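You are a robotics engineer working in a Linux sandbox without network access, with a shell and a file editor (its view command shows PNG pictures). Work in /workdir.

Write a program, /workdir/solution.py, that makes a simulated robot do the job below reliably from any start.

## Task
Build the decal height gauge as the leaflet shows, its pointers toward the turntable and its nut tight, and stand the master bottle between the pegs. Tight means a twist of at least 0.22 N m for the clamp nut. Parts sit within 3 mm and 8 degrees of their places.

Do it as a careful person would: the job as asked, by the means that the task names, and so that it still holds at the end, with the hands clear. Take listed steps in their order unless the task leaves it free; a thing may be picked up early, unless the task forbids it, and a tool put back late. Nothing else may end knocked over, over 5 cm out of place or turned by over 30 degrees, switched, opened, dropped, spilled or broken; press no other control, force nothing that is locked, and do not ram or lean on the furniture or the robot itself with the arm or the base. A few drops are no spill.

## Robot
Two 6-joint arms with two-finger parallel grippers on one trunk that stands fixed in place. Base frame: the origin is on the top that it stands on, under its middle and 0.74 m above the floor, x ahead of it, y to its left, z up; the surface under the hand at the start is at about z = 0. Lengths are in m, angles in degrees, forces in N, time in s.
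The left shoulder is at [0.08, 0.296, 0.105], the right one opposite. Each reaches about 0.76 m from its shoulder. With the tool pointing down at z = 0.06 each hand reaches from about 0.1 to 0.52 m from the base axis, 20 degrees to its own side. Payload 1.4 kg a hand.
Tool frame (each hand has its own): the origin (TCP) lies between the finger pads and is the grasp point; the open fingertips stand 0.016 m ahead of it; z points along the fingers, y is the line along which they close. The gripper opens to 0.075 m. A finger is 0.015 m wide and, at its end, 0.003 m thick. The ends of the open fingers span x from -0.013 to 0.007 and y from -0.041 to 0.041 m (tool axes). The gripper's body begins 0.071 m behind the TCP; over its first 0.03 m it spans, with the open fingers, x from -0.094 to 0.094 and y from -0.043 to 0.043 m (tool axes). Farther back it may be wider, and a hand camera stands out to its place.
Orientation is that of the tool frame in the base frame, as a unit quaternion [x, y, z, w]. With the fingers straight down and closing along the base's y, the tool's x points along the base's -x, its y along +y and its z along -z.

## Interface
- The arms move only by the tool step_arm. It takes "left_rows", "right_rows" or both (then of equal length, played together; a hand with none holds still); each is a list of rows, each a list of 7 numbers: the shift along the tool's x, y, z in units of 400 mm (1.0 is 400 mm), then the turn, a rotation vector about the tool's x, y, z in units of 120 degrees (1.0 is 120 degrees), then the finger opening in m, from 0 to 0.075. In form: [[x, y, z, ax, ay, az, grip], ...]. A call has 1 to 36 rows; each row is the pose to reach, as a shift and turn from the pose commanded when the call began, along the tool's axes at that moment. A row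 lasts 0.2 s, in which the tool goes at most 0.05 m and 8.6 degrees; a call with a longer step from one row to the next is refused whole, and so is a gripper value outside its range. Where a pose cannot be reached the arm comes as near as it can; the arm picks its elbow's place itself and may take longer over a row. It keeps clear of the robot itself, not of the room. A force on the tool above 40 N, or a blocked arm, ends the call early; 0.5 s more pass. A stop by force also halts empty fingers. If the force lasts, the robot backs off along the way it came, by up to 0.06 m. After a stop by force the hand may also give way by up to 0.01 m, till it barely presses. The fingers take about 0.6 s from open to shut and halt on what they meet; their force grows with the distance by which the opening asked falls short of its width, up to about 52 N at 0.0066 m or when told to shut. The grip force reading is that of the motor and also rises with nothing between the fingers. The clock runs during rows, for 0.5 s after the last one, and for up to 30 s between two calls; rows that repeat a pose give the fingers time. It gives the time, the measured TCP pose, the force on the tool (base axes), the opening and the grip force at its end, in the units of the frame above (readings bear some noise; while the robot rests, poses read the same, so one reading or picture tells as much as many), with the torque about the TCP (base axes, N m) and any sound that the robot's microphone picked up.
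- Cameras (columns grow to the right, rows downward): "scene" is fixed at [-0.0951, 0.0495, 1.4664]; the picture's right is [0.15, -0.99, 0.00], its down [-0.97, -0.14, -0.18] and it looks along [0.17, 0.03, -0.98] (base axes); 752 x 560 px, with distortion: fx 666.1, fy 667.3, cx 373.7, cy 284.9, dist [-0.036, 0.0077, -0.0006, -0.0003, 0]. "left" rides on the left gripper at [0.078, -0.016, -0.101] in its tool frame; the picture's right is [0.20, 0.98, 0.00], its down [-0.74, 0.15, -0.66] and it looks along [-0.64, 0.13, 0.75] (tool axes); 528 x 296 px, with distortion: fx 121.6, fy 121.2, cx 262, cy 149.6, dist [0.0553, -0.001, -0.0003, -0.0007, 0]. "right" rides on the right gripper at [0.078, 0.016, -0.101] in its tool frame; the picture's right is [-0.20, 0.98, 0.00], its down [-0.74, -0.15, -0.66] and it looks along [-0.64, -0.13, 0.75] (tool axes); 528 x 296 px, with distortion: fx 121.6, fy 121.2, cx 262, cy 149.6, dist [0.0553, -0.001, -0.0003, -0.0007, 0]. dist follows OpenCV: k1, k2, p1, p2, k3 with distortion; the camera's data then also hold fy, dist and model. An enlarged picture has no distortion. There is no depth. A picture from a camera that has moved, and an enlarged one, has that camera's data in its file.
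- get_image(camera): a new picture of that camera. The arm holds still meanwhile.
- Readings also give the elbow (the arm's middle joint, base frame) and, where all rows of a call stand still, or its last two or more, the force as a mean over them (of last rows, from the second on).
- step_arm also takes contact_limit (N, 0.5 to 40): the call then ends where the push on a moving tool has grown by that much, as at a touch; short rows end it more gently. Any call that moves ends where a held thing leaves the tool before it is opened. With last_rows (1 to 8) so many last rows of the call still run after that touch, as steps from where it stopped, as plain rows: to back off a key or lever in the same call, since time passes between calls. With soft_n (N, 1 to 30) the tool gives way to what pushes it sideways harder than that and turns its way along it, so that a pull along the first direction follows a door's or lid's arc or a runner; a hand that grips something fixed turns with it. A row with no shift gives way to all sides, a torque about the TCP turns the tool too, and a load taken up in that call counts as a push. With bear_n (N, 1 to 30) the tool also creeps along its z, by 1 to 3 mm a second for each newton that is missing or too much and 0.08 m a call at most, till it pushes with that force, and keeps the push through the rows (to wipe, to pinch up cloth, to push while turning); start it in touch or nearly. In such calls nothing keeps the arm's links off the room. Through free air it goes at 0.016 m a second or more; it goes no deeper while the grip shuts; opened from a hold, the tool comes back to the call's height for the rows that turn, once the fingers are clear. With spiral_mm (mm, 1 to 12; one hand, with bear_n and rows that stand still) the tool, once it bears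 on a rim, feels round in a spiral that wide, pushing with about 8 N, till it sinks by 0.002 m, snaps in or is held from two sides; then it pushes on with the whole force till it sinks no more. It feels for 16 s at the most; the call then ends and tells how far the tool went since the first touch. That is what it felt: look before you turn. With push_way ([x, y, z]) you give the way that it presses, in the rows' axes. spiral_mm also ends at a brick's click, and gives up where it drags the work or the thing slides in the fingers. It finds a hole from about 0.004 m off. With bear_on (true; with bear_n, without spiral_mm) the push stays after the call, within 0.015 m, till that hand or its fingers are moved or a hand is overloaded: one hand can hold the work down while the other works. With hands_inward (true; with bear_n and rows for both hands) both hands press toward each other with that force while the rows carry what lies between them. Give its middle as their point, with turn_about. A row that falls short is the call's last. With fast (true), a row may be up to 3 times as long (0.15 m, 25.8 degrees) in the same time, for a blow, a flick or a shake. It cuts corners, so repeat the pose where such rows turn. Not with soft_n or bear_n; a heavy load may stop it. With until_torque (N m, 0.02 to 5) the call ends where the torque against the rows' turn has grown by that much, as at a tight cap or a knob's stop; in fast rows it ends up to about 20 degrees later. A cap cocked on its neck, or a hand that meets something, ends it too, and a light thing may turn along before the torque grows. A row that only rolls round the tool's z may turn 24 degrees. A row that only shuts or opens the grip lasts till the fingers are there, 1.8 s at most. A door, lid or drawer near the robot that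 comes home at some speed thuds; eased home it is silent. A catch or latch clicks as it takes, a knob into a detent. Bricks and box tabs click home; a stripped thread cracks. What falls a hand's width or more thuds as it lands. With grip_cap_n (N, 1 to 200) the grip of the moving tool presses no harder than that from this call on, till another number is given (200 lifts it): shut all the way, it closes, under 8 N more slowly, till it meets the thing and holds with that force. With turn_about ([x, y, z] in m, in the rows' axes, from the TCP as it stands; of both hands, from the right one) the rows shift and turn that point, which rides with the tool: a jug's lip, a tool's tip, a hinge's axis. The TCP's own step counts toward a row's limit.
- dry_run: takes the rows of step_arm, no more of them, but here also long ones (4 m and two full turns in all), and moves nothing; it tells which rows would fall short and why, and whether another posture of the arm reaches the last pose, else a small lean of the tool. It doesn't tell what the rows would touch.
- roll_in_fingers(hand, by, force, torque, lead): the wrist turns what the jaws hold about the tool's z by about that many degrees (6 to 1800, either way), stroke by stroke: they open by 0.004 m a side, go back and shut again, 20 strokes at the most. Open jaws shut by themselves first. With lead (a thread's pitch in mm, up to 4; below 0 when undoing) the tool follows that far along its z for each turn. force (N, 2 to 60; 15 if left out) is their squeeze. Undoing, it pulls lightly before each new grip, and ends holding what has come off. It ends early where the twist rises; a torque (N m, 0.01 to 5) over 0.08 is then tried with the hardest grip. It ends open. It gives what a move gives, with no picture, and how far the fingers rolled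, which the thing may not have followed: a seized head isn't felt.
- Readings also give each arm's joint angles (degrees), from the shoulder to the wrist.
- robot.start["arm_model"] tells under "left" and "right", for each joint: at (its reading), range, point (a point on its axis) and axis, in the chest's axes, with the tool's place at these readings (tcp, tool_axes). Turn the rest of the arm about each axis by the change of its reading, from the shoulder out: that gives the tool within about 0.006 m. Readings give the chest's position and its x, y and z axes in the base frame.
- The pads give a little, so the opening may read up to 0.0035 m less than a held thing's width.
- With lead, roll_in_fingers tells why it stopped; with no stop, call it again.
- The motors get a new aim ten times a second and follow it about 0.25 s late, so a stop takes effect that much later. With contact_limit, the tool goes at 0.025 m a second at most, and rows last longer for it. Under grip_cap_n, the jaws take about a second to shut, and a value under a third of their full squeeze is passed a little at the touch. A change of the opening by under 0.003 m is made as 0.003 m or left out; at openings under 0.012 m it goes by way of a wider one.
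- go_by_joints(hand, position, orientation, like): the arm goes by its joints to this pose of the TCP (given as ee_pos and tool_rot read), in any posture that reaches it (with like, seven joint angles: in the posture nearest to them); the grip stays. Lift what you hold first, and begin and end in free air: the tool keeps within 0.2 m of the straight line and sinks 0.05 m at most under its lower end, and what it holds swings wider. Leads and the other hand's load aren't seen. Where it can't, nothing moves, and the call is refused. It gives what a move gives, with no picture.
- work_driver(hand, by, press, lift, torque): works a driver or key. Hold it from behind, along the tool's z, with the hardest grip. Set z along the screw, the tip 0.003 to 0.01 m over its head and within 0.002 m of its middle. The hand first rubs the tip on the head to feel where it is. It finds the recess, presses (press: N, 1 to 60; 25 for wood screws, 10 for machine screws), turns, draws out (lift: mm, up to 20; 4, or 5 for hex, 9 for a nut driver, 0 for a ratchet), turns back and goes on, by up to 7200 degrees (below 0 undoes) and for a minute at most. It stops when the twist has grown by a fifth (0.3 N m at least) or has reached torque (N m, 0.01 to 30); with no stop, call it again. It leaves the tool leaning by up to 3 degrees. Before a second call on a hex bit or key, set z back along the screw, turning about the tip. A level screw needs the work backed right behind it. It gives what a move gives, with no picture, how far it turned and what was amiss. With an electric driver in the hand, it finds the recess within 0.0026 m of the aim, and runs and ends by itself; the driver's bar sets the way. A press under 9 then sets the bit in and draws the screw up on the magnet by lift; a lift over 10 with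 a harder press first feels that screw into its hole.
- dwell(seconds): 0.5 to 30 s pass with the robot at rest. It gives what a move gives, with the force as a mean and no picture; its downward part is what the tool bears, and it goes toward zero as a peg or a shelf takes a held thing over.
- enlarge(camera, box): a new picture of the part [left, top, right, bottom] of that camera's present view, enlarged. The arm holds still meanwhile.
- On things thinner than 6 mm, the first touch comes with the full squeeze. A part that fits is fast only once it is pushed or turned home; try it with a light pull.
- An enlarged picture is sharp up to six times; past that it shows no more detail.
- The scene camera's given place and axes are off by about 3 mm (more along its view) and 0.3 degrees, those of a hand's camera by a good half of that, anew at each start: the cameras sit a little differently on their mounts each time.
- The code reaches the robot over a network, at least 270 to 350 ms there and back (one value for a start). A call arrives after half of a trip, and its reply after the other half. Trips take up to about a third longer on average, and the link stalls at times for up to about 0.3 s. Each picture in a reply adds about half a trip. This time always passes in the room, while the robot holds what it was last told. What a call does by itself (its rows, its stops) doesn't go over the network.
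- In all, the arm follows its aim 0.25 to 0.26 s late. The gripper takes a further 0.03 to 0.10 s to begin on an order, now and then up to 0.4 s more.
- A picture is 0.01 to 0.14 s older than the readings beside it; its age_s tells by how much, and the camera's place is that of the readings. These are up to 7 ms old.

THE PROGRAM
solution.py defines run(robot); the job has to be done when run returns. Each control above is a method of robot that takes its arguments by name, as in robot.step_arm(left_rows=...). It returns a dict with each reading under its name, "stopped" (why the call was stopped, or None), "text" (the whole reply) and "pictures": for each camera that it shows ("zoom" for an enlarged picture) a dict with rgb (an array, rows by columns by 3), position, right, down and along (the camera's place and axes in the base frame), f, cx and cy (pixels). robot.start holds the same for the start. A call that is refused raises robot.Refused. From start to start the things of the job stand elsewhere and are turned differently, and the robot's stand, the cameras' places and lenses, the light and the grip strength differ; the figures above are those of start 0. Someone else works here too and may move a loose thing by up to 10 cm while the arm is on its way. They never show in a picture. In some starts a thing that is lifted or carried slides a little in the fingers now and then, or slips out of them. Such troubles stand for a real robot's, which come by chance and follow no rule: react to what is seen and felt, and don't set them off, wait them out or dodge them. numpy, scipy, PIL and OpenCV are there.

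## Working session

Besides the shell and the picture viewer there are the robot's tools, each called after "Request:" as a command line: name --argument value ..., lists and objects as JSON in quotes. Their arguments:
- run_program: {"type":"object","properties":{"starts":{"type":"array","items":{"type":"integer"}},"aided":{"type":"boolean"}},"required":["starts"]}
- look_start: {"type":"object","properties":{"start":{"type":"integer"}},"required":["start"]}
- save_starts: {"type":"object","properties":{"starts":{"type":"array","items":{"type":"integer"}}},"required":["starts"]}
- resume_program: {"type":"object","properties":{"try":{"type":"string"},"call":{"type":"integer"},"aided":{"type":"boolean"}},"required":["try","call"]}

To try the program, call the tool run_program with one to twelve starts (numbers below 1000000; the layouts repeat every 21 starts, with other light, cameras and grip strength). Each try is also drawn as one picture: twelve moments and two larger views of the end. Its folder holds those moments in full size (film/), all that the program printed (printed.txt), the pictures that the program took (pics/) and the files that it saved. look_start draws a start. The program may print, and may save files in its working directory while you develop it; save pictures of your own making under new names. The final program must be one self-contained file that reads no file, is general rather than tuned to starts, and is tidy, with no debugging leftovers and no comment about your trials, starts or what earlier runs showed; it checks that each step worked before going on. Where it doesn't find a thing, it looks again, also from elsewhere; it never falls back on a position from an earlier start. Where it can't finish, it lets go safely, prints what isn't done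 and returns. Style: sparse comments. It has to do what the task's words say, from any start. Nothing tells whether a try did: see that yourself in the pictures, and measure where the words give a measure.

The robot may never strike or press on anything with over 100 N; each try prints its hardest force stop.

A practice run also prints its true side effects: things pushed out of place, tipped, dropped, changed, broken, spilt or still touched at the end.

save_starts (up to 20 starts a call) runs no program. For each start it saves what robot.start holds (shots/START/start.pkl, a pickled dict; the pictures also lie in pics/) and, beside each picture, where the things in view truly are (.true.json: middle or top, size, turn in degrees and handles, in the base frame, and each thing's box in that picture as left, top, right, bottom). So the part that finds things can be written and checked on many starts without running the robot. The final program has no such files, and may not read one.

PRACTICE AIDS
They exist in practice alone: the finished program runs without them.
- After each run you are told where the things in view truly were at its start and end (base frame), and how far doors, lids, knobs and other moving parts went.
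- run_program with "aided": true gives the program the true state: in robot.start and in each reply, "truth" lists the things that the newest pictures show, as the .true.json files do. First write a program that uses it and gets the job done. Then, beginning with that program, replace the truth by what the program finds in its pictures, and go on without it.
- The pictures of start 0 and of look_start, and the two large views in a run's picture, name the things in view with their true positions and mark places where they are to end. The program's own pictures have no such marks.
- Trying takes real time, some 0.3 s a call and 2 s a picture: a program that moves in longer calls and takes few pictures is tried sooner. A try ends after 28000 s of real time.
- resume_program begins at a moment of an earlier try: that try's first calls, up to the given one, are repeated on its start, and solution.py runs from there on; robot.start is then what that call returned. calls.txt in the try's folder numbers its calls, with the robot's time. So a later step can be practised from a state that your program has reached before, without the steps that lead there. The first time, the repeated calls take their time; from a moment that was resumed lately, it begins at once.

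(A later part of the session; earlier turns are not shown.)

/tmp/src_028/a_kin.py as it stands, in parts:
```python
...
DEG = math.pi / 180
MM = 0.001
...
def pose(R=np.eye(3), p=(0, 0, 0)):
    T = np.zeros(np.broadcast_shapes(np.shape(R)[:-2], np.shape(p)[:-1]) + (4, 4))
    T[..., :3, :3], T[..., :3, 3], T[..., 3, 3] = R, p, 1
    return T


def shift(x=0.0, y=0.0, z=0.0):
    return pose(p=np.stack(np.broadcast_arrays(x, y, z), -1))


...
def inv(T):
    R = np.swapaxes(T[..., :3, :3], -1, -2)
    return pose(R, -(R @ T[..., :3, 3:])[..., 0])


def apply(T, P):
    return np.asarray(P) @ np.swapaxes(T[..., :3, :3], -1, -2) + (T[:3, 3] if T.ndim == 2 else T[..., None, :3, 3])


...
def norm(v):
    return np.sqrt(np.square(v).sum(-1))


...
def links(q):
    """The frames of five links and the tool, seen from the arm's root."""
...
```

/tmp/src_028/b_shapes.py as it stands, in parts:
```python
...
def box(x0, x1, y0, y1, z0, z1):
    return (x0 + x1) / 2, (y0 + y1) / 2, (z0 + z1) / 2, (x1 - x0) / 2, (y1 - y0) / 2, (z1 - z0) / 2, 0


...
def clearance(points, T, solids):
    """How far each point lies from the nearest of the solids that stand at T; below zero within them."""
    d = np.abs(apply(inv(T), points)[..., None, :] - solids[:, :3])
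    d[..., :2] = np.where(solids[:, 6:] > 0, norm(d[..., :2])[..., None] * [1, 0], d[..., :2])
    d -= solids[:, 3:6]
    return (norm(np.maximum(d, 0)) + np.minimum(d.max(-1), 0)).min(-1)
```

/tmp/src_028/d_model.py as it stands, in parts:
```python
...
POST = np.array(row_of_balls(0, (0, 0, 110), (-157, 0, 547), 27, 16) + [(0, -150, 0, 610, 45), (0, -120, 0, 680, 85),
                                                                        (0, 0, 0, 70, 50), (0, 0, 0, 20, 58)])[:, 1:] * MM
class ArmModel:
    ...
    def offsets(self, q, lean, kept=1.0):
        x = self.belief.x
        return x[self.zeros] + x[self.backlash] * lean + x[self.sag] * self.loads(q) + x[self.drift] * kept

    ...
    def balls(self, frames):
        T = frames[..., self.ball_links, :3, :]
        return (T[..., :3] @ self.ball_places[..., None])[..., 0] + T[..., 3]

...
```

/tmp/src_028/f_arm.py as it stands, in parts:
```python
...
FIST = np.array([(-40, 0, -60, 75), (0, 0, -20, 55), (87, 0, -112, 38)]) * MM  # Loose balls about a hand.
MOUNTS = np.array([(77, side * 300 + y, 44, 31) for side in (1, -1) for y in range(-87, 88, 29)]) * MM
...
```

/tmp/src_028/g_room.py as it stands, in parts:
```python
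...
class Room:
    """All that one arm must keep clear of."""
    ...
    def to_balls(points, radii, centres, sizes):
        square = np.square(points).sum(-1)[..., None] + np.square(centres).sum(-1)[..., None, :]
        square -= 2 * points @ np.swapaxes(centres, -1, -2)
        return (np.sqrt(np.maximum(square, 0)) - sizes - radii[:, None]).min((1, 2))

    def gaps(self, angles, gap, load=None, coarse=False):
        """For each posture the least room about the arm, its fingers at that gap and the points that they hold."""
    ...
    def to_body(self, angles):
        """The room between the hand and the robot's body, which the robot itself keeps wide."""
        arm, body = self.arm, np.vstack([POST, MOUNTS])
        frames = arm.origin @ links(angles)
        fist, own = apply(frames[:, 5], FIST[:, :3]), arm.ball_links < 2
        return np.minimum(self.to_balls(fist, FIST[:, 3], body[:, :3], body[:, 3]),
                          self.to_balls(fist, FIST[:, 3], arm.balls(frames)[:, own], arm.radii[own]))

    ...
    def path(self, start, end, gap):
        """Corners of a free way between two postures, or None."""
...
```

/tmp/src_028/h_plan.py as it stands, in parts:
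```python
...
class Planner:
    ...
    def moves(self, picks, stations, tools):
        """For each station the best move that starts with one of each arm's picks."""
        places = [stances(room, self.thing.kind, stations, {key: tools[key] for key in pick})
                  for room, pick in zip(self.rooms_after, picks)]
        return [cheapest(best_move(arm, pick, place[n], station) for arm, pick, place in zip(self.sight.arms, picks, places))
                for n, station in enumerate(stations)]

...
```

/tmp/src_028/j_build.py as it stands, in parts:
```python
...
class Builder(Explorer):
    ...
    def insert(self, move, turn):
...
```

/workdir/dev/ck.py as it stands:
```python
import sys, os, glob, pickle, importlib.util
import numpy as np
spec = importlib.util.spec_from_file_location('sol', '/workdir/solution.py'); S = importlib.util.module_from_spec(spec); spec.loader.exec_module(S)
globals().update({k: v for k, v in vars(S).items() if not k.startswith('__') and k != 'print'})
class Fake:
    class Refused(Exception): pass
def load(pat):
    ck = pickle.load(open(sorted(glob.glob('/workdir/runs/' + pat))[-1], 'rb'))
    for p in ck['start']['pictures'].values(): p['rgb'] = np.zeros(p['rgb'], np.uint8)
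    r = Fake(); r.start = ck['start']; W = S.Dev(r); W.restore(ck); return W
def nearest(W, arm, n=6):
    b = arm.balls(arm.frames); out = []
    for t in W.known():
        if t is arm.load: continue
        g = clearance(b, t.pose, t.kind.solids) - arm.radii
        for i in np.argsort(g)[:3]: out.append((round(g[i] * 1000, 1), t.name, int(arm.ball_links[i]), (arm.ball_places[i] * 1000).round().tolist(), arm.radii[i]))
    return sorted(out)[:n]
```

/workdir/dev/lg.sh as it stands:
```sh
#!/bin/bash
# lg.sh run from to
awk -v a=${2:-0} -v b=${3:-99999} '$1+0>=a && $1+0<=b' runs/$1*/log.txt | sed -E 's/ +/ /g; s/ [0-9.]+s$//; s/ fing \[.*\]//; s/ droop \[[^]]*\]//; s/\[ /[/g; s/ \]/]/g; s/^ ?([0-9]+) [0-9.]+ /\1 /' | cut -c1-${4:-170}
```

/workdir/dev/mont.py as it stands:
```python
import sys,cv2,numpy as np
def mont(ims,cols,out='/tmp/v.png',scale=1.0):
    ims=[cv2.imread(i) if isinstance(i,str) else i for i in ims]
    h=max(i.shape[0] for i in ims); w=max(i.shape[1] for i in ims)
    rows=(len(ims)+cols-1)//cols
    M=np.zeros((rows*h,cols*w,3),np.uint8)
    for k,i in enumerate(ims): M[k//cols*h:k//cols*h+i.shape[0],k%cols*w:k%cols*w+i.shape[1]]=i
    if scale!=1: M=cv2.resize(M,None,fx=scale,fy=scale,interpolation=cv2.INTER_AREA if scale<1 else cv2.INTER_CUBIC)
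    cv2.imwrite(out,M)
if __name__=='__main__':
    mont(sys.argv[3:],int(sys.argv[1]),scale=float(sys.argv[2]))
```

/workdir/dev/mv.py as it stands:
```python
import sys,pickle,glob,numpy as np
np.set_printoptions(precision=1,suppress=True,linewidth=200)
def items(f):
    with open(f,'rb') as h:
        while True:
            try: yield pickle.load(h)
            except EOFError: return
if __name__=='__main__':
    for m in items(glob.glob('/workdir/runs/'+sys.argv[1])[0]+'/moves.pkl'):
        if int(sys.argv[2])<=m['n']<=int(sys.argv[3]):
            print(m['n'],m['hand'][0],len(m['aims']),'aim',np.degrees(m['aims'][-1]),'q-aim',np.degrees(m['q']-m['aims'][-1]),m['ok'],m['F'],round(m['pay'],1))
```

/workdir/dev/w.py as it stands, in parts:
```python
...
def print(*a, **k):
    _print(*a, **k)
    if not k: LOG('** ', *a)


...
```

```bash
cd /workdir; cat dev/near.py; python dev/mont.py 2 1 runs/028_start114/ov/0455.jpg runs/028_start114/ov/0459.jpg runs/028_start114/ov/0451.jpg runs/028_start114/ov/0468.jpg; cd dev; python mv.py 028_start114 454 464 | cut -c1-200; python near.py 028_start114 'ck_04*washer*' 463 washer
```

```text
from ck import *
from mv import items
# near.py RUN ckglob call thing
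run, ckg, n, name = sys.argv[1:5]; W = load(run + '/' + ckg); t = W.things[name]
for m in items('/workdir/runs/' + run + '/moves.pkl'):
    if m['n'] == int(n):
        a = W.arms[m['hand'] == 'right']
        for q in [m['q0'], *(m['aims'] + a.droop)][:int(sys.argv[5]) if len(sys.argv) > 5 else 99]:
            F = a.root.pose @ links(q + a.offsets(q, 0)); b = a.balls(F); g = clearance(b, t.pose, t.kind.solids) - a.radii
            f = FINGER_POINTS + [0, 0.006, 0]; f = apply(F[5], np.vstack([f, f * [1, -1, 1]]))
            print(apply(F[5], PAD) * 1000, f'ball {g.min() * 1000:.0f}', a.ball_links[g.argmin()], a.ball_places[g.argmin()] * 1000, f'finger {clearance(f, t.pose, t.kind.solids).min() * 1000:.0f}')
454 l 27 aim [-112.6  -41.6   59.9   49.2   21.1  -51. ] q-aim [ 0.1 -0.2  0.   0.4 -0.5 -0.2] True [-0.9, 0.6, -0.2] 0.0
457 l 16 aim [-112.3  -41.8   59.7   49.4   21.2  -50.8] q-aim [ 0.2 -0.2  0.   0.3 -0.2  0.2] True [0.4, 0.7, -0.8] 0.0
458 l 18 aim [-112.4  -41.1   63.2   45.2   21.2  -51. ] q-aim [ 0.4 -0.6 -0.1 -0.9  0.5  0.4] True [0.1, 0.1, 0.2] 0.0
460 l 13 aim [-112.5  -40.8   64.1   44.1   21.1  -51.1] q-aim [ 0.3 -0.3 -0.4 -1.   0.7  0.4] True [-0.9, -1.8, 2.1] 0.0
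461 l 16 aim [-112.5  -40.8   64.1   44.1   21.1  -51.1] q-aim [ 0.3 -0.3 -0.3 -1.1  0.8  0.4] True [0.5, -0.6, 0.3] 0.0
462 l 16 aim [-112.5  -40.8   64.1   44.1   21.1  -51.1] q-aim [ 0.  -0.  -0.4 -1.1  0.7  0.4] True [2.0, -0.9, 0.9] 0.0
463 l 16 aim [-112.5  -40.8   64.1   44.1   21.1  -51.1] q-aim [ 0.3 -0.  -0.4 -1.2  0.5  0.6] True [1.5, -0.3, -0.5] 0.0
464 l 6 aim [-112.4  -41.7   59.8   49.3   21.1  -50.9] q-aim [ 0.5 -0.2  0.3 -0.2  0.2  0.6] True [-1.0, 0.0, -0.9] 0.0
[ 42.4 144.4  18.6] ball 66 5 [ -1.   0. -71.] finger -2
[ 44.7 152.2  10.4] ball 59 5 [ -1.   0. -71.] finger -4
[ 41.6 152.6  18.1] ball 68 5 [ -1.   0. -71.] finger -2
[ 41.7 152.6  17.9] ball 68 5 [ -1.   0. -71.] finger -2
[ 44.9 152.2   9.9] ball 59 5 [ -1.   0. -71.] finger -4
[ 44.8 152.2  10.2] ball 59 5 [ -1.   0. -71.] finger -4
[ 42.  152.6  17.3] ball 67 5 [ -1.   0. -71.] finger -3
[ 42.  152.6  17.1] ball 67 5 [ -1.   0. -71.] finger -3
[ 44.6 152.2  10.8] ball 60 5 [ -1.   0. -71.] finger -4
[ 44.5 152.2  11. ] ball 60 5 [ -1.   0. -71.] finger -4
[ 42.3 152.5  16.4] ball 66 5 [ -1.   0. -71.] finger -3
[ 42.4 152.5  16.2] ball 66 5 [ -1.   0. -71.] finger -4
[ 44.2 152.3  11.6] ball 61 5 [ -1.   0. -71.] finger -4
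[ 44.1 152.3  11.8] ball 61 5 [ -1.   0. -71.] finger -4
[ 42.6 152.5  15.6] ball 65 5 [ -1.   0. -71.] finger -4
[ 42.7 152.5  15.4] ball 65 5 [ -1.   0. -71.] finger -4
[ 43.3 152.4  13.8] ball 63 5 [ -1.   0. -71.] finger -4
```

View /tmp/v.png

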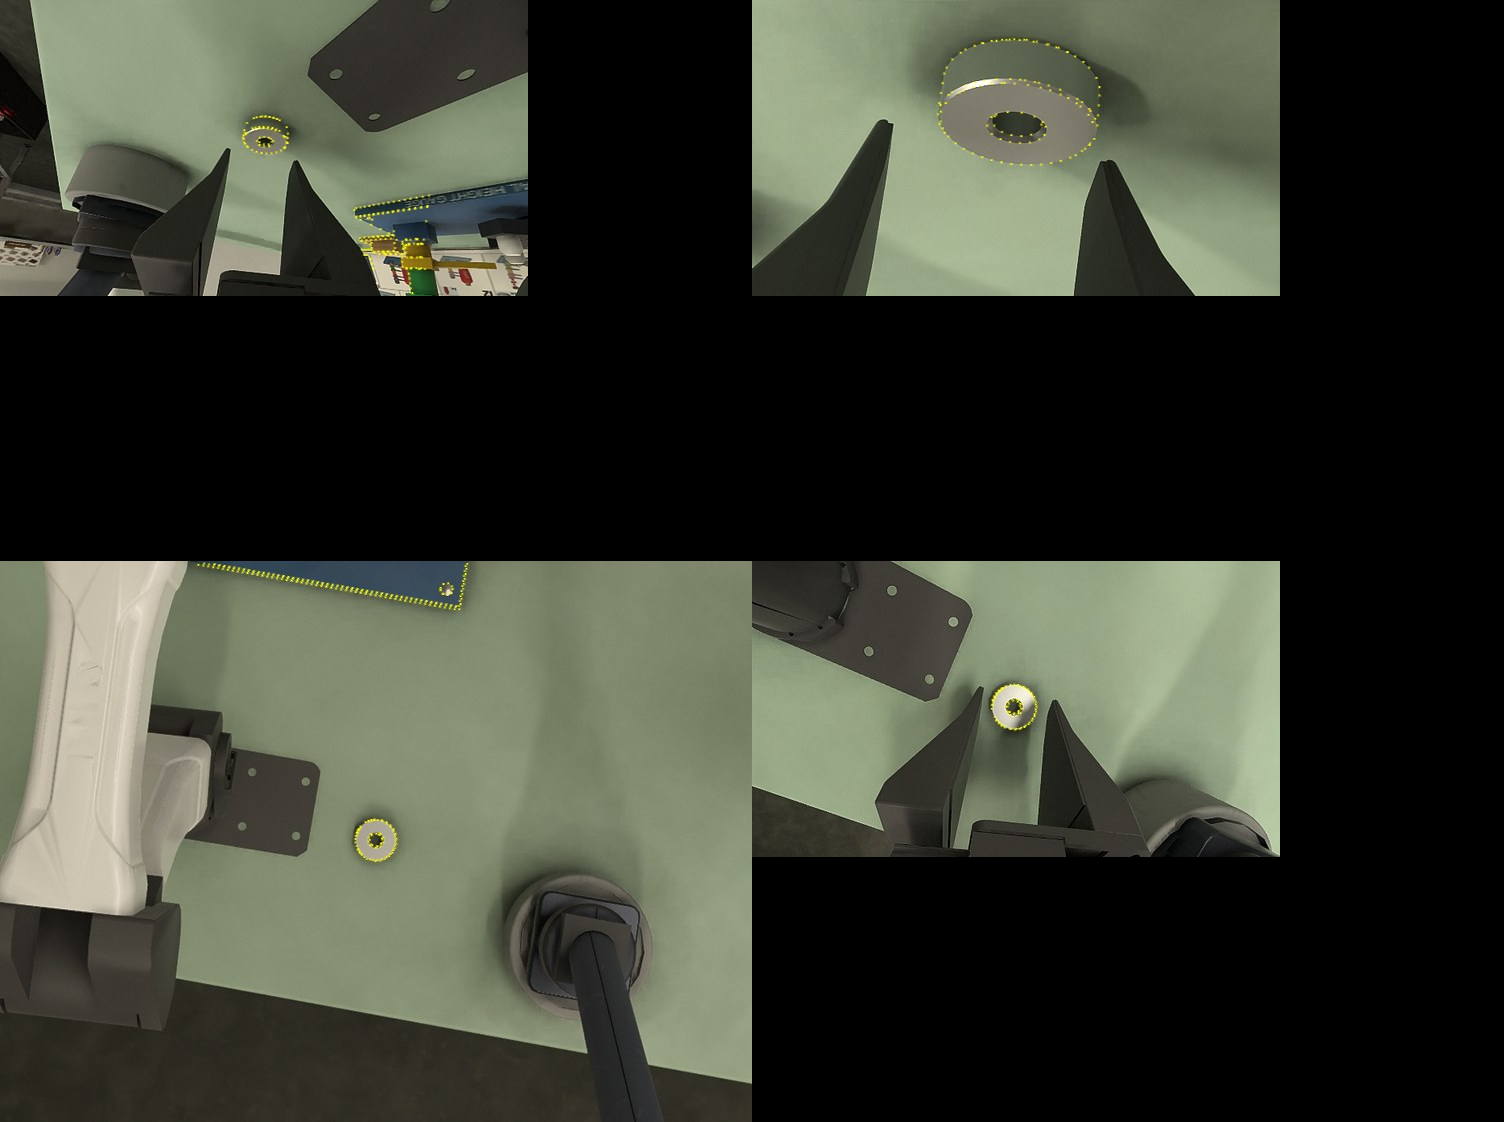

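```bash
cd /workdir/dev; cat > /tmp/self.py <<'E'
import sys; sys.path.insert(0,'/workdir/dev')
from ck import *
from mv import items
for run,ckg,n in (('028_start114','ck_04*washer*',463),('028_start123','ck_0426*',470),('028_start123','ck_0426*',480)):
    W=load(run+'/'+ckg)
    for m in items('/workdir/runs/'+run+'/moves.pkl'):
        if m['n']==n:
            a=W.arms[m['hand']=='right']
            for q in m['q'],m['aims'][-1]:
                ang=q+a.offsets(q,0); F=links(ang); b=a.balls(F); L=a.ball_links
                print(run,n,ang/DEG,'zeros',a.offsets(q,0)/DEG)
                b0=apply(inv(F[0]),b); print('  lens in link0',b0[8]*1000,'in link1',apply(inv(F[1]),b[8])*1000,'in root',b[8]*1000)
                d=norm(b[L>3][:,None]-b[L<2])-a.radii[L>3][:,None]-a.radii[L<2]
                i,j=np.unravel_index(d.argmin(),d.shape); print('  nearest',round(d.min()*1000,1),a.ball_places[L>3][i]*1000,L[L<2][j],a.ball_places[L<2][j]*1000, 'body',Room(W,a).to_body(ang[None])*1000,'gaps',Room(W,a,alone=True).gaps(ang[None],0.04)*1000)
E
python /tmp/self.py; cd ..; python dev/mont.py 2 1 runs/028_start123/ov/0472.jpg runs/028_start123/ov/0476.jpg shots/1039/pics/000_scene.png shots/1047/pics/000_scene.png
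```

```text
028_start114 463 [-112.4  -40.3   63.6   46.6   21.7  -49.3] zeros [-0.2  0.5 -0.1  3.7  0.1  1.2]
  lens in link0 [ 88.3 -83.7 -20.4] in link1 [ 38.9 -83.7 -59.7] in root [-111.1  -49.7  -20.4]
  nearest 18.5 [ -1.  34. -71.] 0 [ 20.   0. -12.] body [-8.] gaps [1.]
028_start114 463 [-112.7  -40.3   64.    47.8   21.2  -49.9] zeros [-0.2  0.5 -0.1  3.7  0.1  1.2]
  lens in link0 [ 83.8 -85.1 -21.1] in link1 [ 35.  -85.1 -57.4] in root [-110.9  -44.5  -21.1]
  nearest 13.5 [ -1.  34. -71.] 0 [ 20.   0. -12.] body [-12.9] gaps [3.7]
028_start123 470 [106.9 -48.   68.8  19.5  -9.3  13. ] zeros [-0.6 -0.2  1.4  4.6 -0.2 -5.5]
  lens in link0 [ 97.7  38.7 -35.8] in link1 [ 25.4  38.7 -81.7] in root [-65.5  82.2 -35.8]
  nearest 17.5 [  87.   19. -112.] 0 [ 20.   0. -12.] body [-14.4] gaps [11.7]
028_start123 470 [107.7 -48.   71.9  16.5 -12.9  11.8] zeros [-0.6 -0.2  1.4  4.6 -0.2 -5.5]
  lens in link0 [ 95.9  32.2 -51.2] in link1 [ 12.7  32.2 -90.6] in root [-59.7  81.6 -51.2]
  nearest 18.7 [  87.   19. -112.] 0 [ 20.   0. -12.] body [-13.8] gaps [8.8]
028_start123 480 [109.4 -46.1  67.8  20.4 -14.   14. ] zeros [-0.6 -0.2  1.4  4.6 -0.2 -5.5]
  lens in link0 [100.3  35.5 -35.9] in link1 [ 29.8  35.5 -82.8] in root [-66.9  82.8 -35.9]
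  nearest 18.5 [  87.   19. -112.] 0 [ 20.   0. -12.] body [-14.2] gaps [10.9]
028_start123 480 [108.2 -43.8  78.6   5.5 -13.6  12.2] zeros [-0.6 -0.2  1.4  4.6 -0.2 -5.5]
  lens in link0 [ 97.6  32.3 -83.4] in link1 [  -1.7   32.3 -113.9] in root [-61.2  82.6 -83.4]
  nearest 34.5 [-12.   0.   0.] 0 [ 20.   0. -12.] body [-24.6] gaps [0.6]
```

View /tmp/v.png

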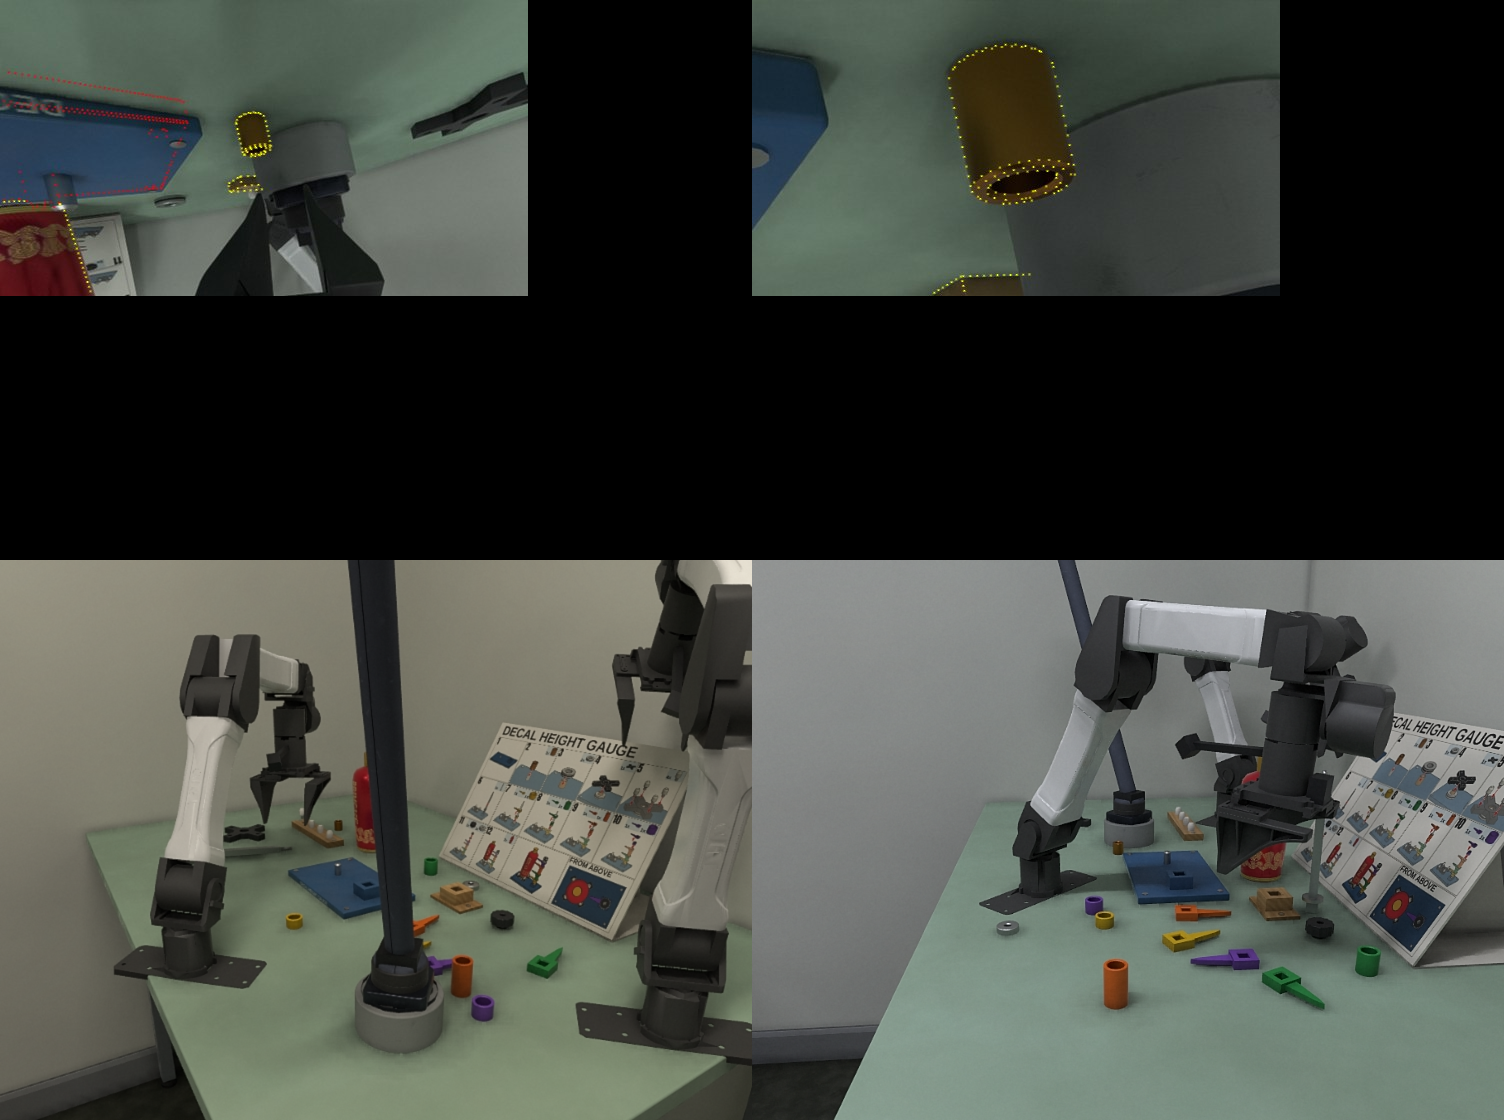

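```bash
cd /workdir/dev; cat > /tmp/self2.py <<'E'
import sys; sys.path.insert(0,'/workdir/dev')
from ck import *
from mv import items
out=[]
for d in sorted(glob.glob('/workdir/runs/02[5-8]*')):
    run=os.path.basename(d); cks=sorted(glob.glob(d+'/ck_*'))
    if not cks or not os.path.exists(d+'/moves.pkl'): continue
    try: W=load(run+'/'+os.path.basename(cks[-1]))
    except Exception as e: print(run,e); continue
    last=None
    for m in items(d+'/moves.pkl'):
        a=W.arms[m['hand']=='right']; q=m['aims'][-1]; ang=q+a.offsets(q,0); F=a.origin@links(ang[None])
        fist,own=apply(F[:,5],FIST[:,:3]),a.ball_links<2; body=np.vstack([POST,MOUNTS])
        dd=norm(fist[0][:,None]-a.balls(F)[0,own])-FIST[:,3:]-a.radii[own]
        o=dd.min(1)*1000; b=Room.to_balls(fist,FIST[:,3],POST[:,:3],POST[:,3])[0]*1000; mo=Room.to_balls(fist,FIST[:,3],MOUNTS[:,:3],MOUNTS[:,3])[0]*1000
        miss=norm(links(m['q'])[5,:3,3]-links(q+[0,0.2*DEG,0.2*DEG,0,0,0])[5,:3,3])*1000
        if min(o.min(),b,mo)<3 and len(m['aims'])>12 and not m['held']:
            key=(run,tuple((ang/DEG/6).round()))
            if key!=last: print(run,m['n'],m['hand'][0],(ang/DEG).round(),'own',o.round(),f'post {b:.0f} mount {mo:.0f} miss {miss:.1f} F {norm(np.array(m["F"])):.0f}',m['ok'])
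            last=key
E
python /tmp/self2.py | cut -c1-170
```

```text
025_start0 245 l [-77. -39.  61.  42.  24. -41.] own [30. 44. -9.] post 78 mount 1 miss 6.1 F 2 True
025_start0 248 l [-77. -37.  66.  37.  24. -42.] own [28. 49. -5.] post 74 mount -10 miss 1.5 F 1 True
025_start0 355 l [-88.  22.   3.  34. -19.  26.] own [268. 300. 212.] post 35 mount 3 miss 14.5 F 2 True
025_start0 358 l [-88.  24.   8.  27. -19.  26.] own [275. 310. 222.] post 26 mount -10 miss 2.2 F 2 True
025_start1 280 l [-76.  -9.  49.  22.   0.  -1.] own [135. 144.  36.] post 8 mount 2 miss 1.5 F 1 True
025_start1 477 r [81. -3. 45. 14. -4.  5.] own [178. 192.  83.] post -2 mount 41 miss 0.7 F 1 True
025_start1 479 r [81. -2. 45. 12. -4.  5.] own [179. 194.  85.] post -2 mount 42 miss 0.8 F 2 True
025_start1 530 l [-67. -25.  64.   4.  -6.   5.] own [116. 140.  35.] post 42 mount -7 miss 4.4 F 2 True
025_start1 545 l [-67. -22.  67.  -1.  -7.   5.] own [114. 142.  40.] post 39 mount -9 miss 1.3 F 1 True
025_start7 55 r [ 85.  35. -12.  48.   3.  -5.] own [253. 280. 172.] post 28 mount -27 miss 8.1 F 5 True
025_start7 58 r [85. 35. -9. 44.  3. -5.] own [261. 290. 182.] post 23 mount -38 miss 2.3 F 1 True
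025_start7 60 r [85. 35. -8. 43.  3. -5.] own [262. 291. 184.] post 22 mount -40 miss 3.2 F 2 True
025_start7 249 r [ 82. -41.  62.  47. -26.  47.] own [18. 32. -8.] post 73 mount -11 miss 5.6 F 2 True
025_start7 252 r [ 82. -40.  66.  41. -26.  47.] own [17. 39. -4.] post 69 mount -13 miss 2.6 F 1 True
025_start7 292 r [ 63. -24.  62.  18.  -1.   3.] own [ 91. 107.  -2.] post 67 mount -34 miss 11.0 F 2 False
025_start7 298 r [ 64. -38.  69.  12.  -2.   3.] own [ 76. 101.  -3.] post 70 mount -43 miss 17.6 F 3 False
025_start7 305 r [ 63. -17.  55.  25.  -0.   3.] own [100. 110.   2.] post 67 mount -18 miss 2.3 F 0 True
025_start7 390 r [ -2. -25.  58.  23.  -4.   5.] own [ 93. 105.  -3.] post 250 mount 31 miss 2.6 F 3 True
025_start7 393 r [ -2. -23.  61.  18.  -4.   5.] own [ 92. 109.   0.] post 248 mount 26 miss 1.2 F 1 True
025_start7 438 r [-58. -21.  58.  28.  24. -42.] own [80. 99. 39.] post 361 mount -5 miss 1.5 F 1 True
025_start7 440 r [-58. -20.  59.  27.  24. -42.] own [ 80. 100.  40.] post 360 mount -6 miss 1.4 F 1 True
025_start7 458 r [-27. -32.  60.  43.  28. -52.] own [37. 53. 16.] post 294 mount -5 miss 3.7 F 2 True
025_start7 461 r [-27. -30.  63.  38.  28. -52.] own [36. 57. 18.] post 290 mount -13 miss 0.8 F 2 True
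025_start7 463 r [-27. -30.  63.  37.  28. -52.] own [36. 59. 20.] post 290 mount -13 miss 0.9 F 1 True
027_start10 535 r [ 70. -33.  62.  37.  43. -55.] own [47. 68. 26.] post 5 mount 2 miss 6.9 F 3 True
027_start10 538 r [ 70. -31.  66.  29.  42. -55.] own [45. 75. 36.] post -3 mount 0 miss 1.7 F 2 True
027_start18 84 r [103. -43.  67.  23. -10.   9.] own [ 58.  78. -26.] post -15 mount -16 miss 7.2 F 2 True
027_start18 87 r [107. -38.  72.  12. -11.  13.] own [65. 93. -1.] post -32 mount -7 miss 29.3 F 17 False
027_start2 463 l [-87.  19.  12.  38. -19.  40.] own [244. 264. 197.] post 1 mount 25 miss 12.9 F 1 True
027_start2 466 l [-87.  20.  15.  34. -20.  40.] own [246. 264. 197.] post -5 mount 18 miss 1.3 F 1 True
027_start2 468 l [-87.  20.  15.  34. -19.  39.] own [248. 267. 199.] post -5 mount 15 miss 1.8 F 1 True
027_start2 488 r [ 69.  26.  12.  61.  54. -99.] own [187. 230. 249.] post -1 mount 68 miss 1.6 F 1 True
027_start2 587 r [64.  8. 34. 52. 13. 75.] own [119. 142. 170.] post -5 mount 78 miss 1.4 F 1 True
027_start2 589 r [64.  9. 34. 51. 13. 75.] own [120. 142. 170.] post -6 mount 78 miss 0.8 F 2 True
027_start5 135 l [-61. -13.  55.  45. -55.  87.] own [57. 87. 85.] post 1 mount 26 miss 0.2 F 1 True
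027_start5 137 l [-61. -13.  56.  44. -55.  87.] own [56. 87. 85.] post 0 mount 24 miss 1.4 F 1 True
027_start5 158 l [-130.  -15.   46.   54.   46.  -84.] own [73. 90. 91.] post -9 mount 69 miss 7.1 F 2 True
027_start5 161 l [-130.  -13.   51.   46.   45.  -83.] own [68. 92. 92.] post -21 mount 55 miss 0.8 F 1 True
027_start6 457 l [-87.  25.   7.  34. -25.  42.] own [262. 297. 231.] post 26 mount -4 miss 0.7 F 1 True
027_start8 645 r [ 94.  34.  -2.  73. -39. 112.] own [184. 235. 275.] post -2 mount 45 miss 0.4 F 1 True
028_start108 383 l [-91.  31.  -8.  61.   7. -54.] own [222. 249. 194.] post -11 mount 9 miss 4.0 F 0 True
028_start108 388 l [-91.  32.  -4.  57.   7. -54.] own [229. 258. 202.] post -8 mount -1 miss 1.7 F 1 True
028_start109 380 l [-77.  13.  22.  35. -31.  54.] own [223. 238. 195.] post 0 mount 54 miss 2.0 F 0 True
028_start109 384 l [-77.  14.  25.  31. -31.  55.] own [221. 240. 197.] post -4 mount 48 miss 0.4 F 1 True
028_start112 71 r [ 75.  20.  17.  15.  32. -33.] own [275. 316. 242.] post 65 mount -4 miss 2.3 F 1 True
028_start112 84 r [86. 23. 11. 36.  3. -4.] own [253. 268. 163.] post 4 mount 2 miss 0.5 F 0 True
028_start112 275 r [ 43. -19.  56.  55.  36. -92.] own [22. 48. 71.] post 77 mount -3 miss 0.6 F 2 True
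028_start114 305 r [ 70.  48. -33.  64.  47. -75.] own [223. 269. 264.] post 130 mount -2 miss 1.6 F 2 True
028_start114 308 r [ 70.  48. -27.  58.  47. -75.] own [232. 281. 277.] post 125 mount -6 miss 2.8 F 2 True
028_start114 310 r [ 70.  48. -27.  57.  47. -75.] own [233. 283. 279.] post 124 mount -7 miss 2.5 F 2 True
028_start114 454 l [-113.  -41.   60.   53.   21.  -50.] own [ 6. 16. -5.] post 34 mount -10 miss 1.9 F 1 True
028_start114 458 l [-113.  -40.   63.   49.   21.  -50.] own [ 5. 20. -6.] post 29 mount -13 miss 7.7 F 0 True
028_start114 460 l [-113.  -40.   64.   48.   21.  -50.] own [ 5. 22. -5.] post 28 mount -12 miss 10.2 F 3 True
028_start116 70 r [ 73. -24.  56.  33.  40. -53.] own [79. 99. 55.] post -15 mount 25 miss 1.9 F 1 True
028_start117 274 r [-71. -16.  54.  55. -36.  95.] own [30. 57. 84.] post 356 mount 1 miss 2.6 F 1 True
028_start117 424 r [-26. -32.  54.  66.  27. -85.] own [-5.  7. 44.] post 253 mount 29 miss 1.3 F 2 True
028_start117 427 r [-26. -31.  60.  59.  28. -85.] own [-8. 15. 43.] post 249 mount 13 miss 1.3 F 1 True
028_start123 431 l [-82.  40. -18.  77.  -9. -50.] own [187. 208. 148.] post -10 mount 12 miss 592.4 F 0 False
028_start123 435 l [-92.  37. -16.  70.   0.  14.] own [203. 214. 112.] post -8 mount 10 miss 587.4 F 1 False
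028_start123 439 l [-77.  41. -15.  77. -21. -58.] own [183. 207. 159.] post -1 mount 20 miss 594.0 F 1 False
028_start123 443 l [-75.  26.   8.  57. -24. -89.] own [207. 245. 230.] post -4 mount 49 miss 595.7 F 2 False
028_start123 447 l [-77.  34.  -6.  76. -44. 109.] own [181. 231. 267.] post -5 mount 42 miss 586.5 F 1 False
028_start123 451 l [-80.  30.  -2.  66. -12. -78.] own [203. 237. 216.] post -6 mount 36 miss 594.1 F 1 False
028_start123 455 l [-92.  37. -16.  70.   0.  14.] own [203. 214. 112.] post -8 mount 10 miss 587.4 F 2 False
028_start123 459 l [-77.  34.  -6.  76. -44. 109.] own [181. 231. 267.] post -5 mount 42 miss 586.6 F 1 False
028_start123 463 l [-72.  28.  10.  56. -32. -85.] own [206. 243. 216.] post -3 mount 50 miss 596.8 F 1 False
028_start123 470 r [108. -48.  71.  18. -12.  11.] own [ 59.  84. -14.] post -12 mount -9 miss 18.2 F 22 True
028_start123 475 r [108. -44.  76.   8. -13.  12.] own [58. 91.  3.] post -24 mount -8 miss 46.8 F 32 False
028_start123 491 l [-81.  35. -10.  71. -11. -64.] own [197. 224. 182.] post -5 mount 23 miss 9.7 F 0 True
028_start123 495 l [-81.  34.  -7.  70. -13. -66.] own [198. 225. 185.] post -13 mount 26 miss 2.3 F 3 True
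028_start123 496 l [-81.  35.  -4.  65. -13. -66.] own [207. 234. 192.] post -20 mount 19 miss 0.6 F 3 True
028_start126 369 l [-86.  18.  23.   7. -26.  25.] own [280. 315. 228.] post 24 mount -9 miss 0.1 F 1 True
```

```bash
cd /workdir/dev; cat > /tmp/self3.py <<'E'
import sys; sys.path.insert(0,'/workdir/dev')
from ck import *
from mv import items
for d in sorted(glob.glob('/workdir/runs/02[5-8]*')):
    run=os.path.basename(d); cks=sorted(glob.glob(d+'/ck_*'))
    if not cks or not os.path.exists(d+'/moves.pkl'): continue
    W=load(run+'/'+os.path.basename(cks[-1]))
    last=None
    for m in items(d+'/moves.pkl'):
        a=W.arms[m['hand']=='right']; q=m['q']; ang=q+a.offsets(q,0); F=a.root.pose@links(ang)
        b=a.balls(F)[a.ball_links>2]; r=a.radii[a.ball_links>2]
        miss=norm(links(m['q'])[5,:3,3]-links(m['aims'][-1]+[0,0.2*DEG,0.2*DEG,0,0,0])[5,:3,3])*1000
        best=None
        for o in W.arms:
            g=clearance(b,shift(*o.root.pose[:2,3]),np.array([box(-45,45,-100,100,0,57)])*([MM]*6+[1]))-r
            if best is None or g.min()<best[0]: best=g.min(),(b[g.argmin()]-o.root.pose[:3,3]*[1,1,0])*1000,a.ball_places[a.ball_links>2][g.argmin()]*1000
        if best[0]<0.025 and len(m['aims'])>12:
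            key=(run,tuple((ang/DEG/3).round()))
            if key!=last: print(run,m['n'],m['hand'][0],(ang/DEG).round(),f'gap {best[0]*1000:.0f}',best[1].round(),best[2].round(),f'miss {miss:.1f} F {norm(np.array(m["F"])):.0f}',m['ok'])
            last=key
E
python /tmp/self3.py | cut -c1-170; grep -h "would meet\|keeps clear\|would come" /workdir/runs/02[5-8]*/log.txt | sed -E 's/^.*row [0-9]+ \(//' | cut -c1-160 | sort | uniq -c | sort -rn | head
```

```text
025_start0 245 l [-76. -39.  60.  44.  24. -41.] gap 16 [ -45. -107.   89.] [  87.  -19. -112.] miss 6.1 F 2 True
025_start0 248 l [-77. -37.  65.  37.  24. -41.] gap -4 [ -46. -109.   65.] [  87.  -19. -112.] miss 1.5 F 1 True
025_start0 252 l [-76. -39.  61.  42.  24. -41.] gap 14 [ -46. -110.   86.] [  87.  -19. -112.] miss 1.2 F 2 True
025_start1 410 l [-76. -24.  60.  13.  -0.  -1.] gap 20 [  13. -135.   68.] [  87.  -19. -112.] miss 4.7 F 0 True
025_start1 412 l [-76. -21.  64.   6.   1.  -1.] gap 18 [  13. -135.   46.] [  87.  -19. -112.] miss 4.4 F 2 True
025_start1 530 l [-67. -25.  63.   6.  -6.   5.] gap 15 [  43. -132.   56.] [  87.  -19. -112.] miss 4.4 F 2 True
025_start1 545 l [-66. -22.  67.  -1.  -7.   5.] gap 13 [  45. -130.   35.] [  87.  -19. -112.] miss 1.3 F 1 True
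025_start1 547 l [-66. -21.  67.  -3.  -7.   5.] gap 15 [  45. -131.   31.] [  87.  -19. -112.] miss 1.3 F 1 True
025_start1 549 l [-67. -26.  62.   8.  -7.   5.] gap 13 [  44. -130.   62.] [  87.  -19. -112.] miss 4.1 F 1 True
025_start7 249 r [ 83. -42.  61.  49. -25.  48.] gap 22 [-63. 100.  91.] [  87.   19. -112.] miss 5.6 F 2 True
025_start7 252 r [ 83. -40.  66.  41. -26.  47.] gap 1 [-60. 104.  65.] [  87.   19. -112.] miss 2.6 F 1 True
025_start7 254 r [ 83. -40.  67.  40. -26.  48.] gap 0 [-61. 103.  61.] [  87.   19. -112.] miss 1.3 F 1 True
025_start7 256 r [ 82. -42.  62.  47. -26.  47.] gap 18 [-61. 102.  87.] [  87.   19. -112.] miss 1.2 F 2 True
025_start7 292 r [ 63. -26.  60.  21.  -1.   3.] gap 1 [ 27. 107.  73.] [  87.   19. -112.] miss 11.0 F 2 False
025_start7 298 r [ 64. -37.  65.  17.  -2.   4.] gap 1 [ 24. 108.  73.] [  87.   19. -112.] miss 17.6 F 3 False
025_start7 305 r [ 63. -17.  55.  25.  -0.   3.] gap 12 [ 31. 115.  81.] [  87.   19. -112.] miss 2.3 F 0 True
025_start7 307 r [ 63. -17.  56.  24.  -0.   3.] gap 8 [ 32. 114.  77.] [  87.   19. -112.] miss 1.3 F 1 True
025_start7 438 r [-58. -20.  58.  28.  23. -42.] gap 13 [  25. -128.   66.] [  87.   19. -112.] miss 1.5 F 1 True
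025_start7 440 r [-58. -20.  59.  27.  23. -42.] gap 11 [  25. -127.   62.] [  87.   19. -112.] miss 1.4 F 1 True
025_start7 442 r [-58. -23.  55.  33.  23. -42.] gap 21 [  25. -127.   84.] [  87.   19. -112.] miss 1.0 F 2 True
025_start7 458 r [-27. -31.  59.  44.  27. -52.] gap 13 [ 53. -90.  85.] [  87.   19. -112.] miss 3.7 F 2 True
025_start7 461 r [-27. -30.  63.  38.  28. -52.] gap -3 [ 56. -90.  66.] [  87.   19. -112.] miss 0.8 F 2 True
025_start7 463 r [-27. -30.  63.  37.  28. -52.] gap -4 [ 56. -91.  62.] [  87.   19. -112.] miss 0.9 F 1 True
025_start7 465 r [-27. -32.  59.  43.  28. -52.] gap 11 [ 56. -90.  82.] [  87.   19. -112.] miss 1.4 F 0 True
027_start10 488 r [ 60. -30.  67.  18.  45. -45.] gap 19 [ 81. 101.  33.] [  87.   19. -112.] miss 0.8 F 1 True
027_start10 490 r [ 60. -29.  68.  17.  45. -45.] gap 19 [ 80. 101.  31.] [  87.   19. -112.] miss 1.2 F 1 True
027_start10 492 r [ 60. -34.  60.  29.  45. -45.] gap 23 [ 81. 102.  72.] [  87.   19. -112.] miss 1.5 F 1 True
027_start10 535 r [ 69. -33.  60.  39.  42. -55.] gap 14 [74. 89. 66.] [  87.   19. -112.] miss 6.9 F 3 True
027_start10 538 r [ 70. -31.  67.  29.  42. -54.] gap 9 [71. 90. 35.] [  87.   19. -112.] miss 1.7 F 2 True
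027_start10 540 r [ 71. -30.  67.  28.  42. -54.] gap 9 [70. 92. 31.] [  87.   19. -112.] miss 0.6 F 2 True
027_start10 542 r [ 70. -33.  62.  37.  42. -55.] gap 9 [71. 92. 61.] [  87.   19. -112.] miss 0.5 F 2 True
027_start18 84 r [104. -43.  66.  25. -10.  10.] gap 2 [-51.  76.  75.] [  87.   19. -112.] miss 7.2 F 2 True
027_start18 87 r [105. -42.  66.  24. -11.  10.] gap -0 [-50.  77.  72.] [  87.   19. -112.] miss 29.3 F 17 False
028_start112 499 r [-30. -22.  58.  45.  33. -71.] gap 21 [  74. -122.   65.] [  87.   19. -112.] miss 1.4 F 1 True
028_start112 501 r [-29. -22.  59.  44.  33. -71.] gap 21 [  75. -121.   61.] [  87.   19. -112.] miss 0.6 F 2 True
028_start114 458 l [-112.  -41.   63.   48.   22.  -49.] gap 19 [ -15. -105.   90.] [ -1.  34. -71.] miss 7.7 F 0 True
028_start114 462 l [-113.  -40.   63.   47.   22.  -49.] gap 16 [ -17. -107.   86.] [ -1.  34. -71.] miss 9.7 F 2 True
028_start117 427 r [-26. -31.  60.  59.  28. -85.] gap 20 [  55. -125.   82.] [  87.   19. -112.] miss 1.3 F 1 True
028_start117 429 r [-25. -30.  61.  58.  28. -85.] gap 17 [  55. -124.   77.] [  87.   19. -112.] miss 0.5 F 2 True
028_start117 488 r [-91. -22.  54.  32.  23. -41.] gap 21 [ -46. -128.   82.] [  87.   19. -112.] miss 2.6 F 1 True
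028_start117 491 r [-91. -19.  57.  27.  24. -41.] gap 13 [ -48. -128.   65.] [  87.   19. -112.] miss 0.7 F 2 True
028_start117 493 r [-92. -19.  57.  26.  24. -41.] gap 12 [ -48. -129.   61.] [  87.   19. -112.] miss 1.1 F 2 True
028_start117 495 r [-91. -21.  54.  32.  24. -41.] gap 20 [ -47. -127.   81.] [  87.   19. -112.] miss 1.9 F 2 True
028_start123 470 r [107. -48.  67.  21.  -9.  13.] gap 7 [-64.  83.  70.] [  87.   19. -112.] miss 18.2 F 22 True
028_start123 477 r [108. -47.  67.  21. -11.  13.] gap 8 [-66.  83.  70.] [  87.   19. -112.] miss 48.2 F 29 False
028_start123 479 r [109. -46.  67.  21. -13.  13.] gap 8 [-66.  83.  70.] [  87.   19. -112.] miss 45.9 F 31 False
028_start123 480 r [109. -46.  67.  22. -13.  14.] gap 8 [-66.  84.  70.] [  87.   19. -112.] miss 45.6 F 30 False
028_start123 485 r [109. -46.  66.  22. -14.  14.] gap 8 [-66.  84.  70.] [  87.   19. -112.] miss 609.6 F 30 False
      2 row 3: the arm would meet the robot's body; short by 0.011 m and 2.0 degrees)"]
      2 row 1: the arm would meet the robot's body; short by 0.005 m and 1.0 degrees)"]
      1 row 5: the arm would meet the other arm; short by 0.008 m and 2.0 degrees)']
      1 row 3: the arm would meet the robot's body; short by 0.008 m and 0.0 degrees)"]
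      1 row 3: the arm would meet the robot's body; short by 0.005 m and 0.0 degrees)"]
      1 row 3: the arm would meet the robot's body; short by 0.003 m and 1.0 degrees)"]
      1 row 3: the arm would meet the other arm; short by 0.007 m and 0.0 degrees)']
      1 row 2: the arm would meet the robot's body; short by 0.01 m and 2.0 degrees)"]
      1 row 2: the arm would meet the robot's body; short by 0.009 m and 2.0 degrees)"]
      1 row 2: the arm would meet the robot's body; short by 0.004 m and 0.0 degrees)"]
```

```bash
cd /workdir/dev; cat tr.py; python tr.py 028_start118 "turntable cross" 100 600 | awk '{k=$NF" "$(NF-1)" "$(NF-2); if (k!=p) print; p=k}' | cut -c1-150 | tail -30; cd ..; k=$(grep -m1 "== bottle" runs/028_start118/log.txt | awk '{print $1}'); dev/lg.sh 028_start118 $k 999 200
```

```text
import sys,glob,numpy as np
from mv import items
run,name=sys.argv[1:3]; last=None
for e in items(glob.glob('/workdir/runs/'+run)[0]+'/views.pkl'):
    ts=[(np.round(np.array(t['centre'])*1000).astype(int).tolist(),round(t['tilt'])) for t in e['truth'] or () if name in t['name']]
    if ts and ts!=last and int(sys.argv[3])<=e['n']<=int(sys.argv[4]): print(e['n'],e['cam'],ts)
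    last=ts or last
125 left [([296, 270, 63], 1)]
127 left [([297, 271, 45], 0)]
131 left [([296, 270, 30], 0)]
197 left [([295, 271, 30], 0)]
221 left [([296, 271, 31], 4)]
223 left [([294, 270, 31], 3)]
225 left [([294, 269, 30], 0)]
593 left [([294, 270, 30], 0)]
565 ** nut tightened; the motors read 0.53 N m
565 == bottle
566 see scene z2.5 plate 0.82/0.4; cross 0.40/0.5
566 planned in
566 pick bottle left grip 0 tilt 35 slant 0 cost 1.6 short 0 
568 travel left [6.8 8. -15.1 61.1 -5.8 0.1]
569 see left z1.8 bottle 0.73/0.7
570 see left z2.9 bottle 0.62/0.6
571 glide err [0.7 1.2 -1.6] 0.2 pay 0.0 F [-1.1, -0.5, 0.1]
572 glide err [-0.8 1.3 -1.9] 0.4 pay 0.0 F [-2.4, -0.6, -1.4]
573 see left z3.3 bottle 0.55/0.6
574 glide err [0.1 0.2 -2.1] 0.3 pay 0.0 F [-0.1, -0.5, -2.1]
575 glide err [0. -1.1 -0.7] 0.2 pay 0.0 F [0.5, 0.6, 0.9]
576 held gap 33.6 off [-0.5 0. -0.6] [0. -0.1 0.]
577 glide err [0.1 -0.9 -2.4] 0.6 pay 4.1 F [-0.7, -0.5, -6.8]
578 travel left [1.5 -21.4 -0.6 75.8 -5.2 -2.]
579 see left z1.5 plate 0.78/0.1; cross 0.42/0.0 e=[0.9 3.3 -0.1]y3.0t0; bottle 0.81/0.9
580 see left z2.0 plate 0.74/0.1; cross 0.64/0.0 e=[0.9 3.3 -0.]y-2.6t0; bottle 0.72/0.9
581 glide err [-1.6 -2. 0.3] 0.6 pay 4.1 F [-0.9, 0.3, -6.5]
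582 see left z1.3 plate 0.88/0.1; bottle 0.84/0.9
583 see left z2.0 plate 0.85/0.1; green pointer 0.32/0.6; bottle 0.79/0.8
584 glide err [-1.2 -0.1 1.1] 0.2 pay 4.2 F [-0.1, -0.4, -5.7]
585 see left z1.3 plate 0.89/0.1; bottle 0.82/0.9
586 see left z2.0 plate 0.84/0.1; cross 0.73/0.0 e=[0.9 3.3 -0.]y-2.8t0; bottle 0.82/0.8
587 glide err [0.2 -0.9 0.] 0.2 pay 4.0 F [0.0, 1.3, -6.0]
588 see left z1.3 plate 0.85/0.1; bottle 0.84/0.9
589 see left z2.0 plate 0.84/0.1; cross 0.73/0.0 e=[0.9 3.3 -0.]y-2.9t0; bottle 0.80/0.9
590 sink to 10.0: from [0.5 -0.7 20.] [-0. -0. -0.1] got [-1. -0. 10.3] [-0.1 0.2 0.2] True F [0.2, -0.1, -3.3]
591 sink to -1.0: from [-1. -0. 10.3] [-0.1 0.2 0.2] got [-1.1 -1.6 1.3] [-0.1 -0.2 -0.2] True F [-0.2, 0.7, -5.0]
593 see left z2.0 plate 0.78/0.1; bottle 0.77/0.8
595 see left z2.2 plate 0.80/0.1; bottle 0.75/0.8
595 ** DONE
596 travel left [5.6 -12. 12.8 16.8 -2.6 -3.6]
```

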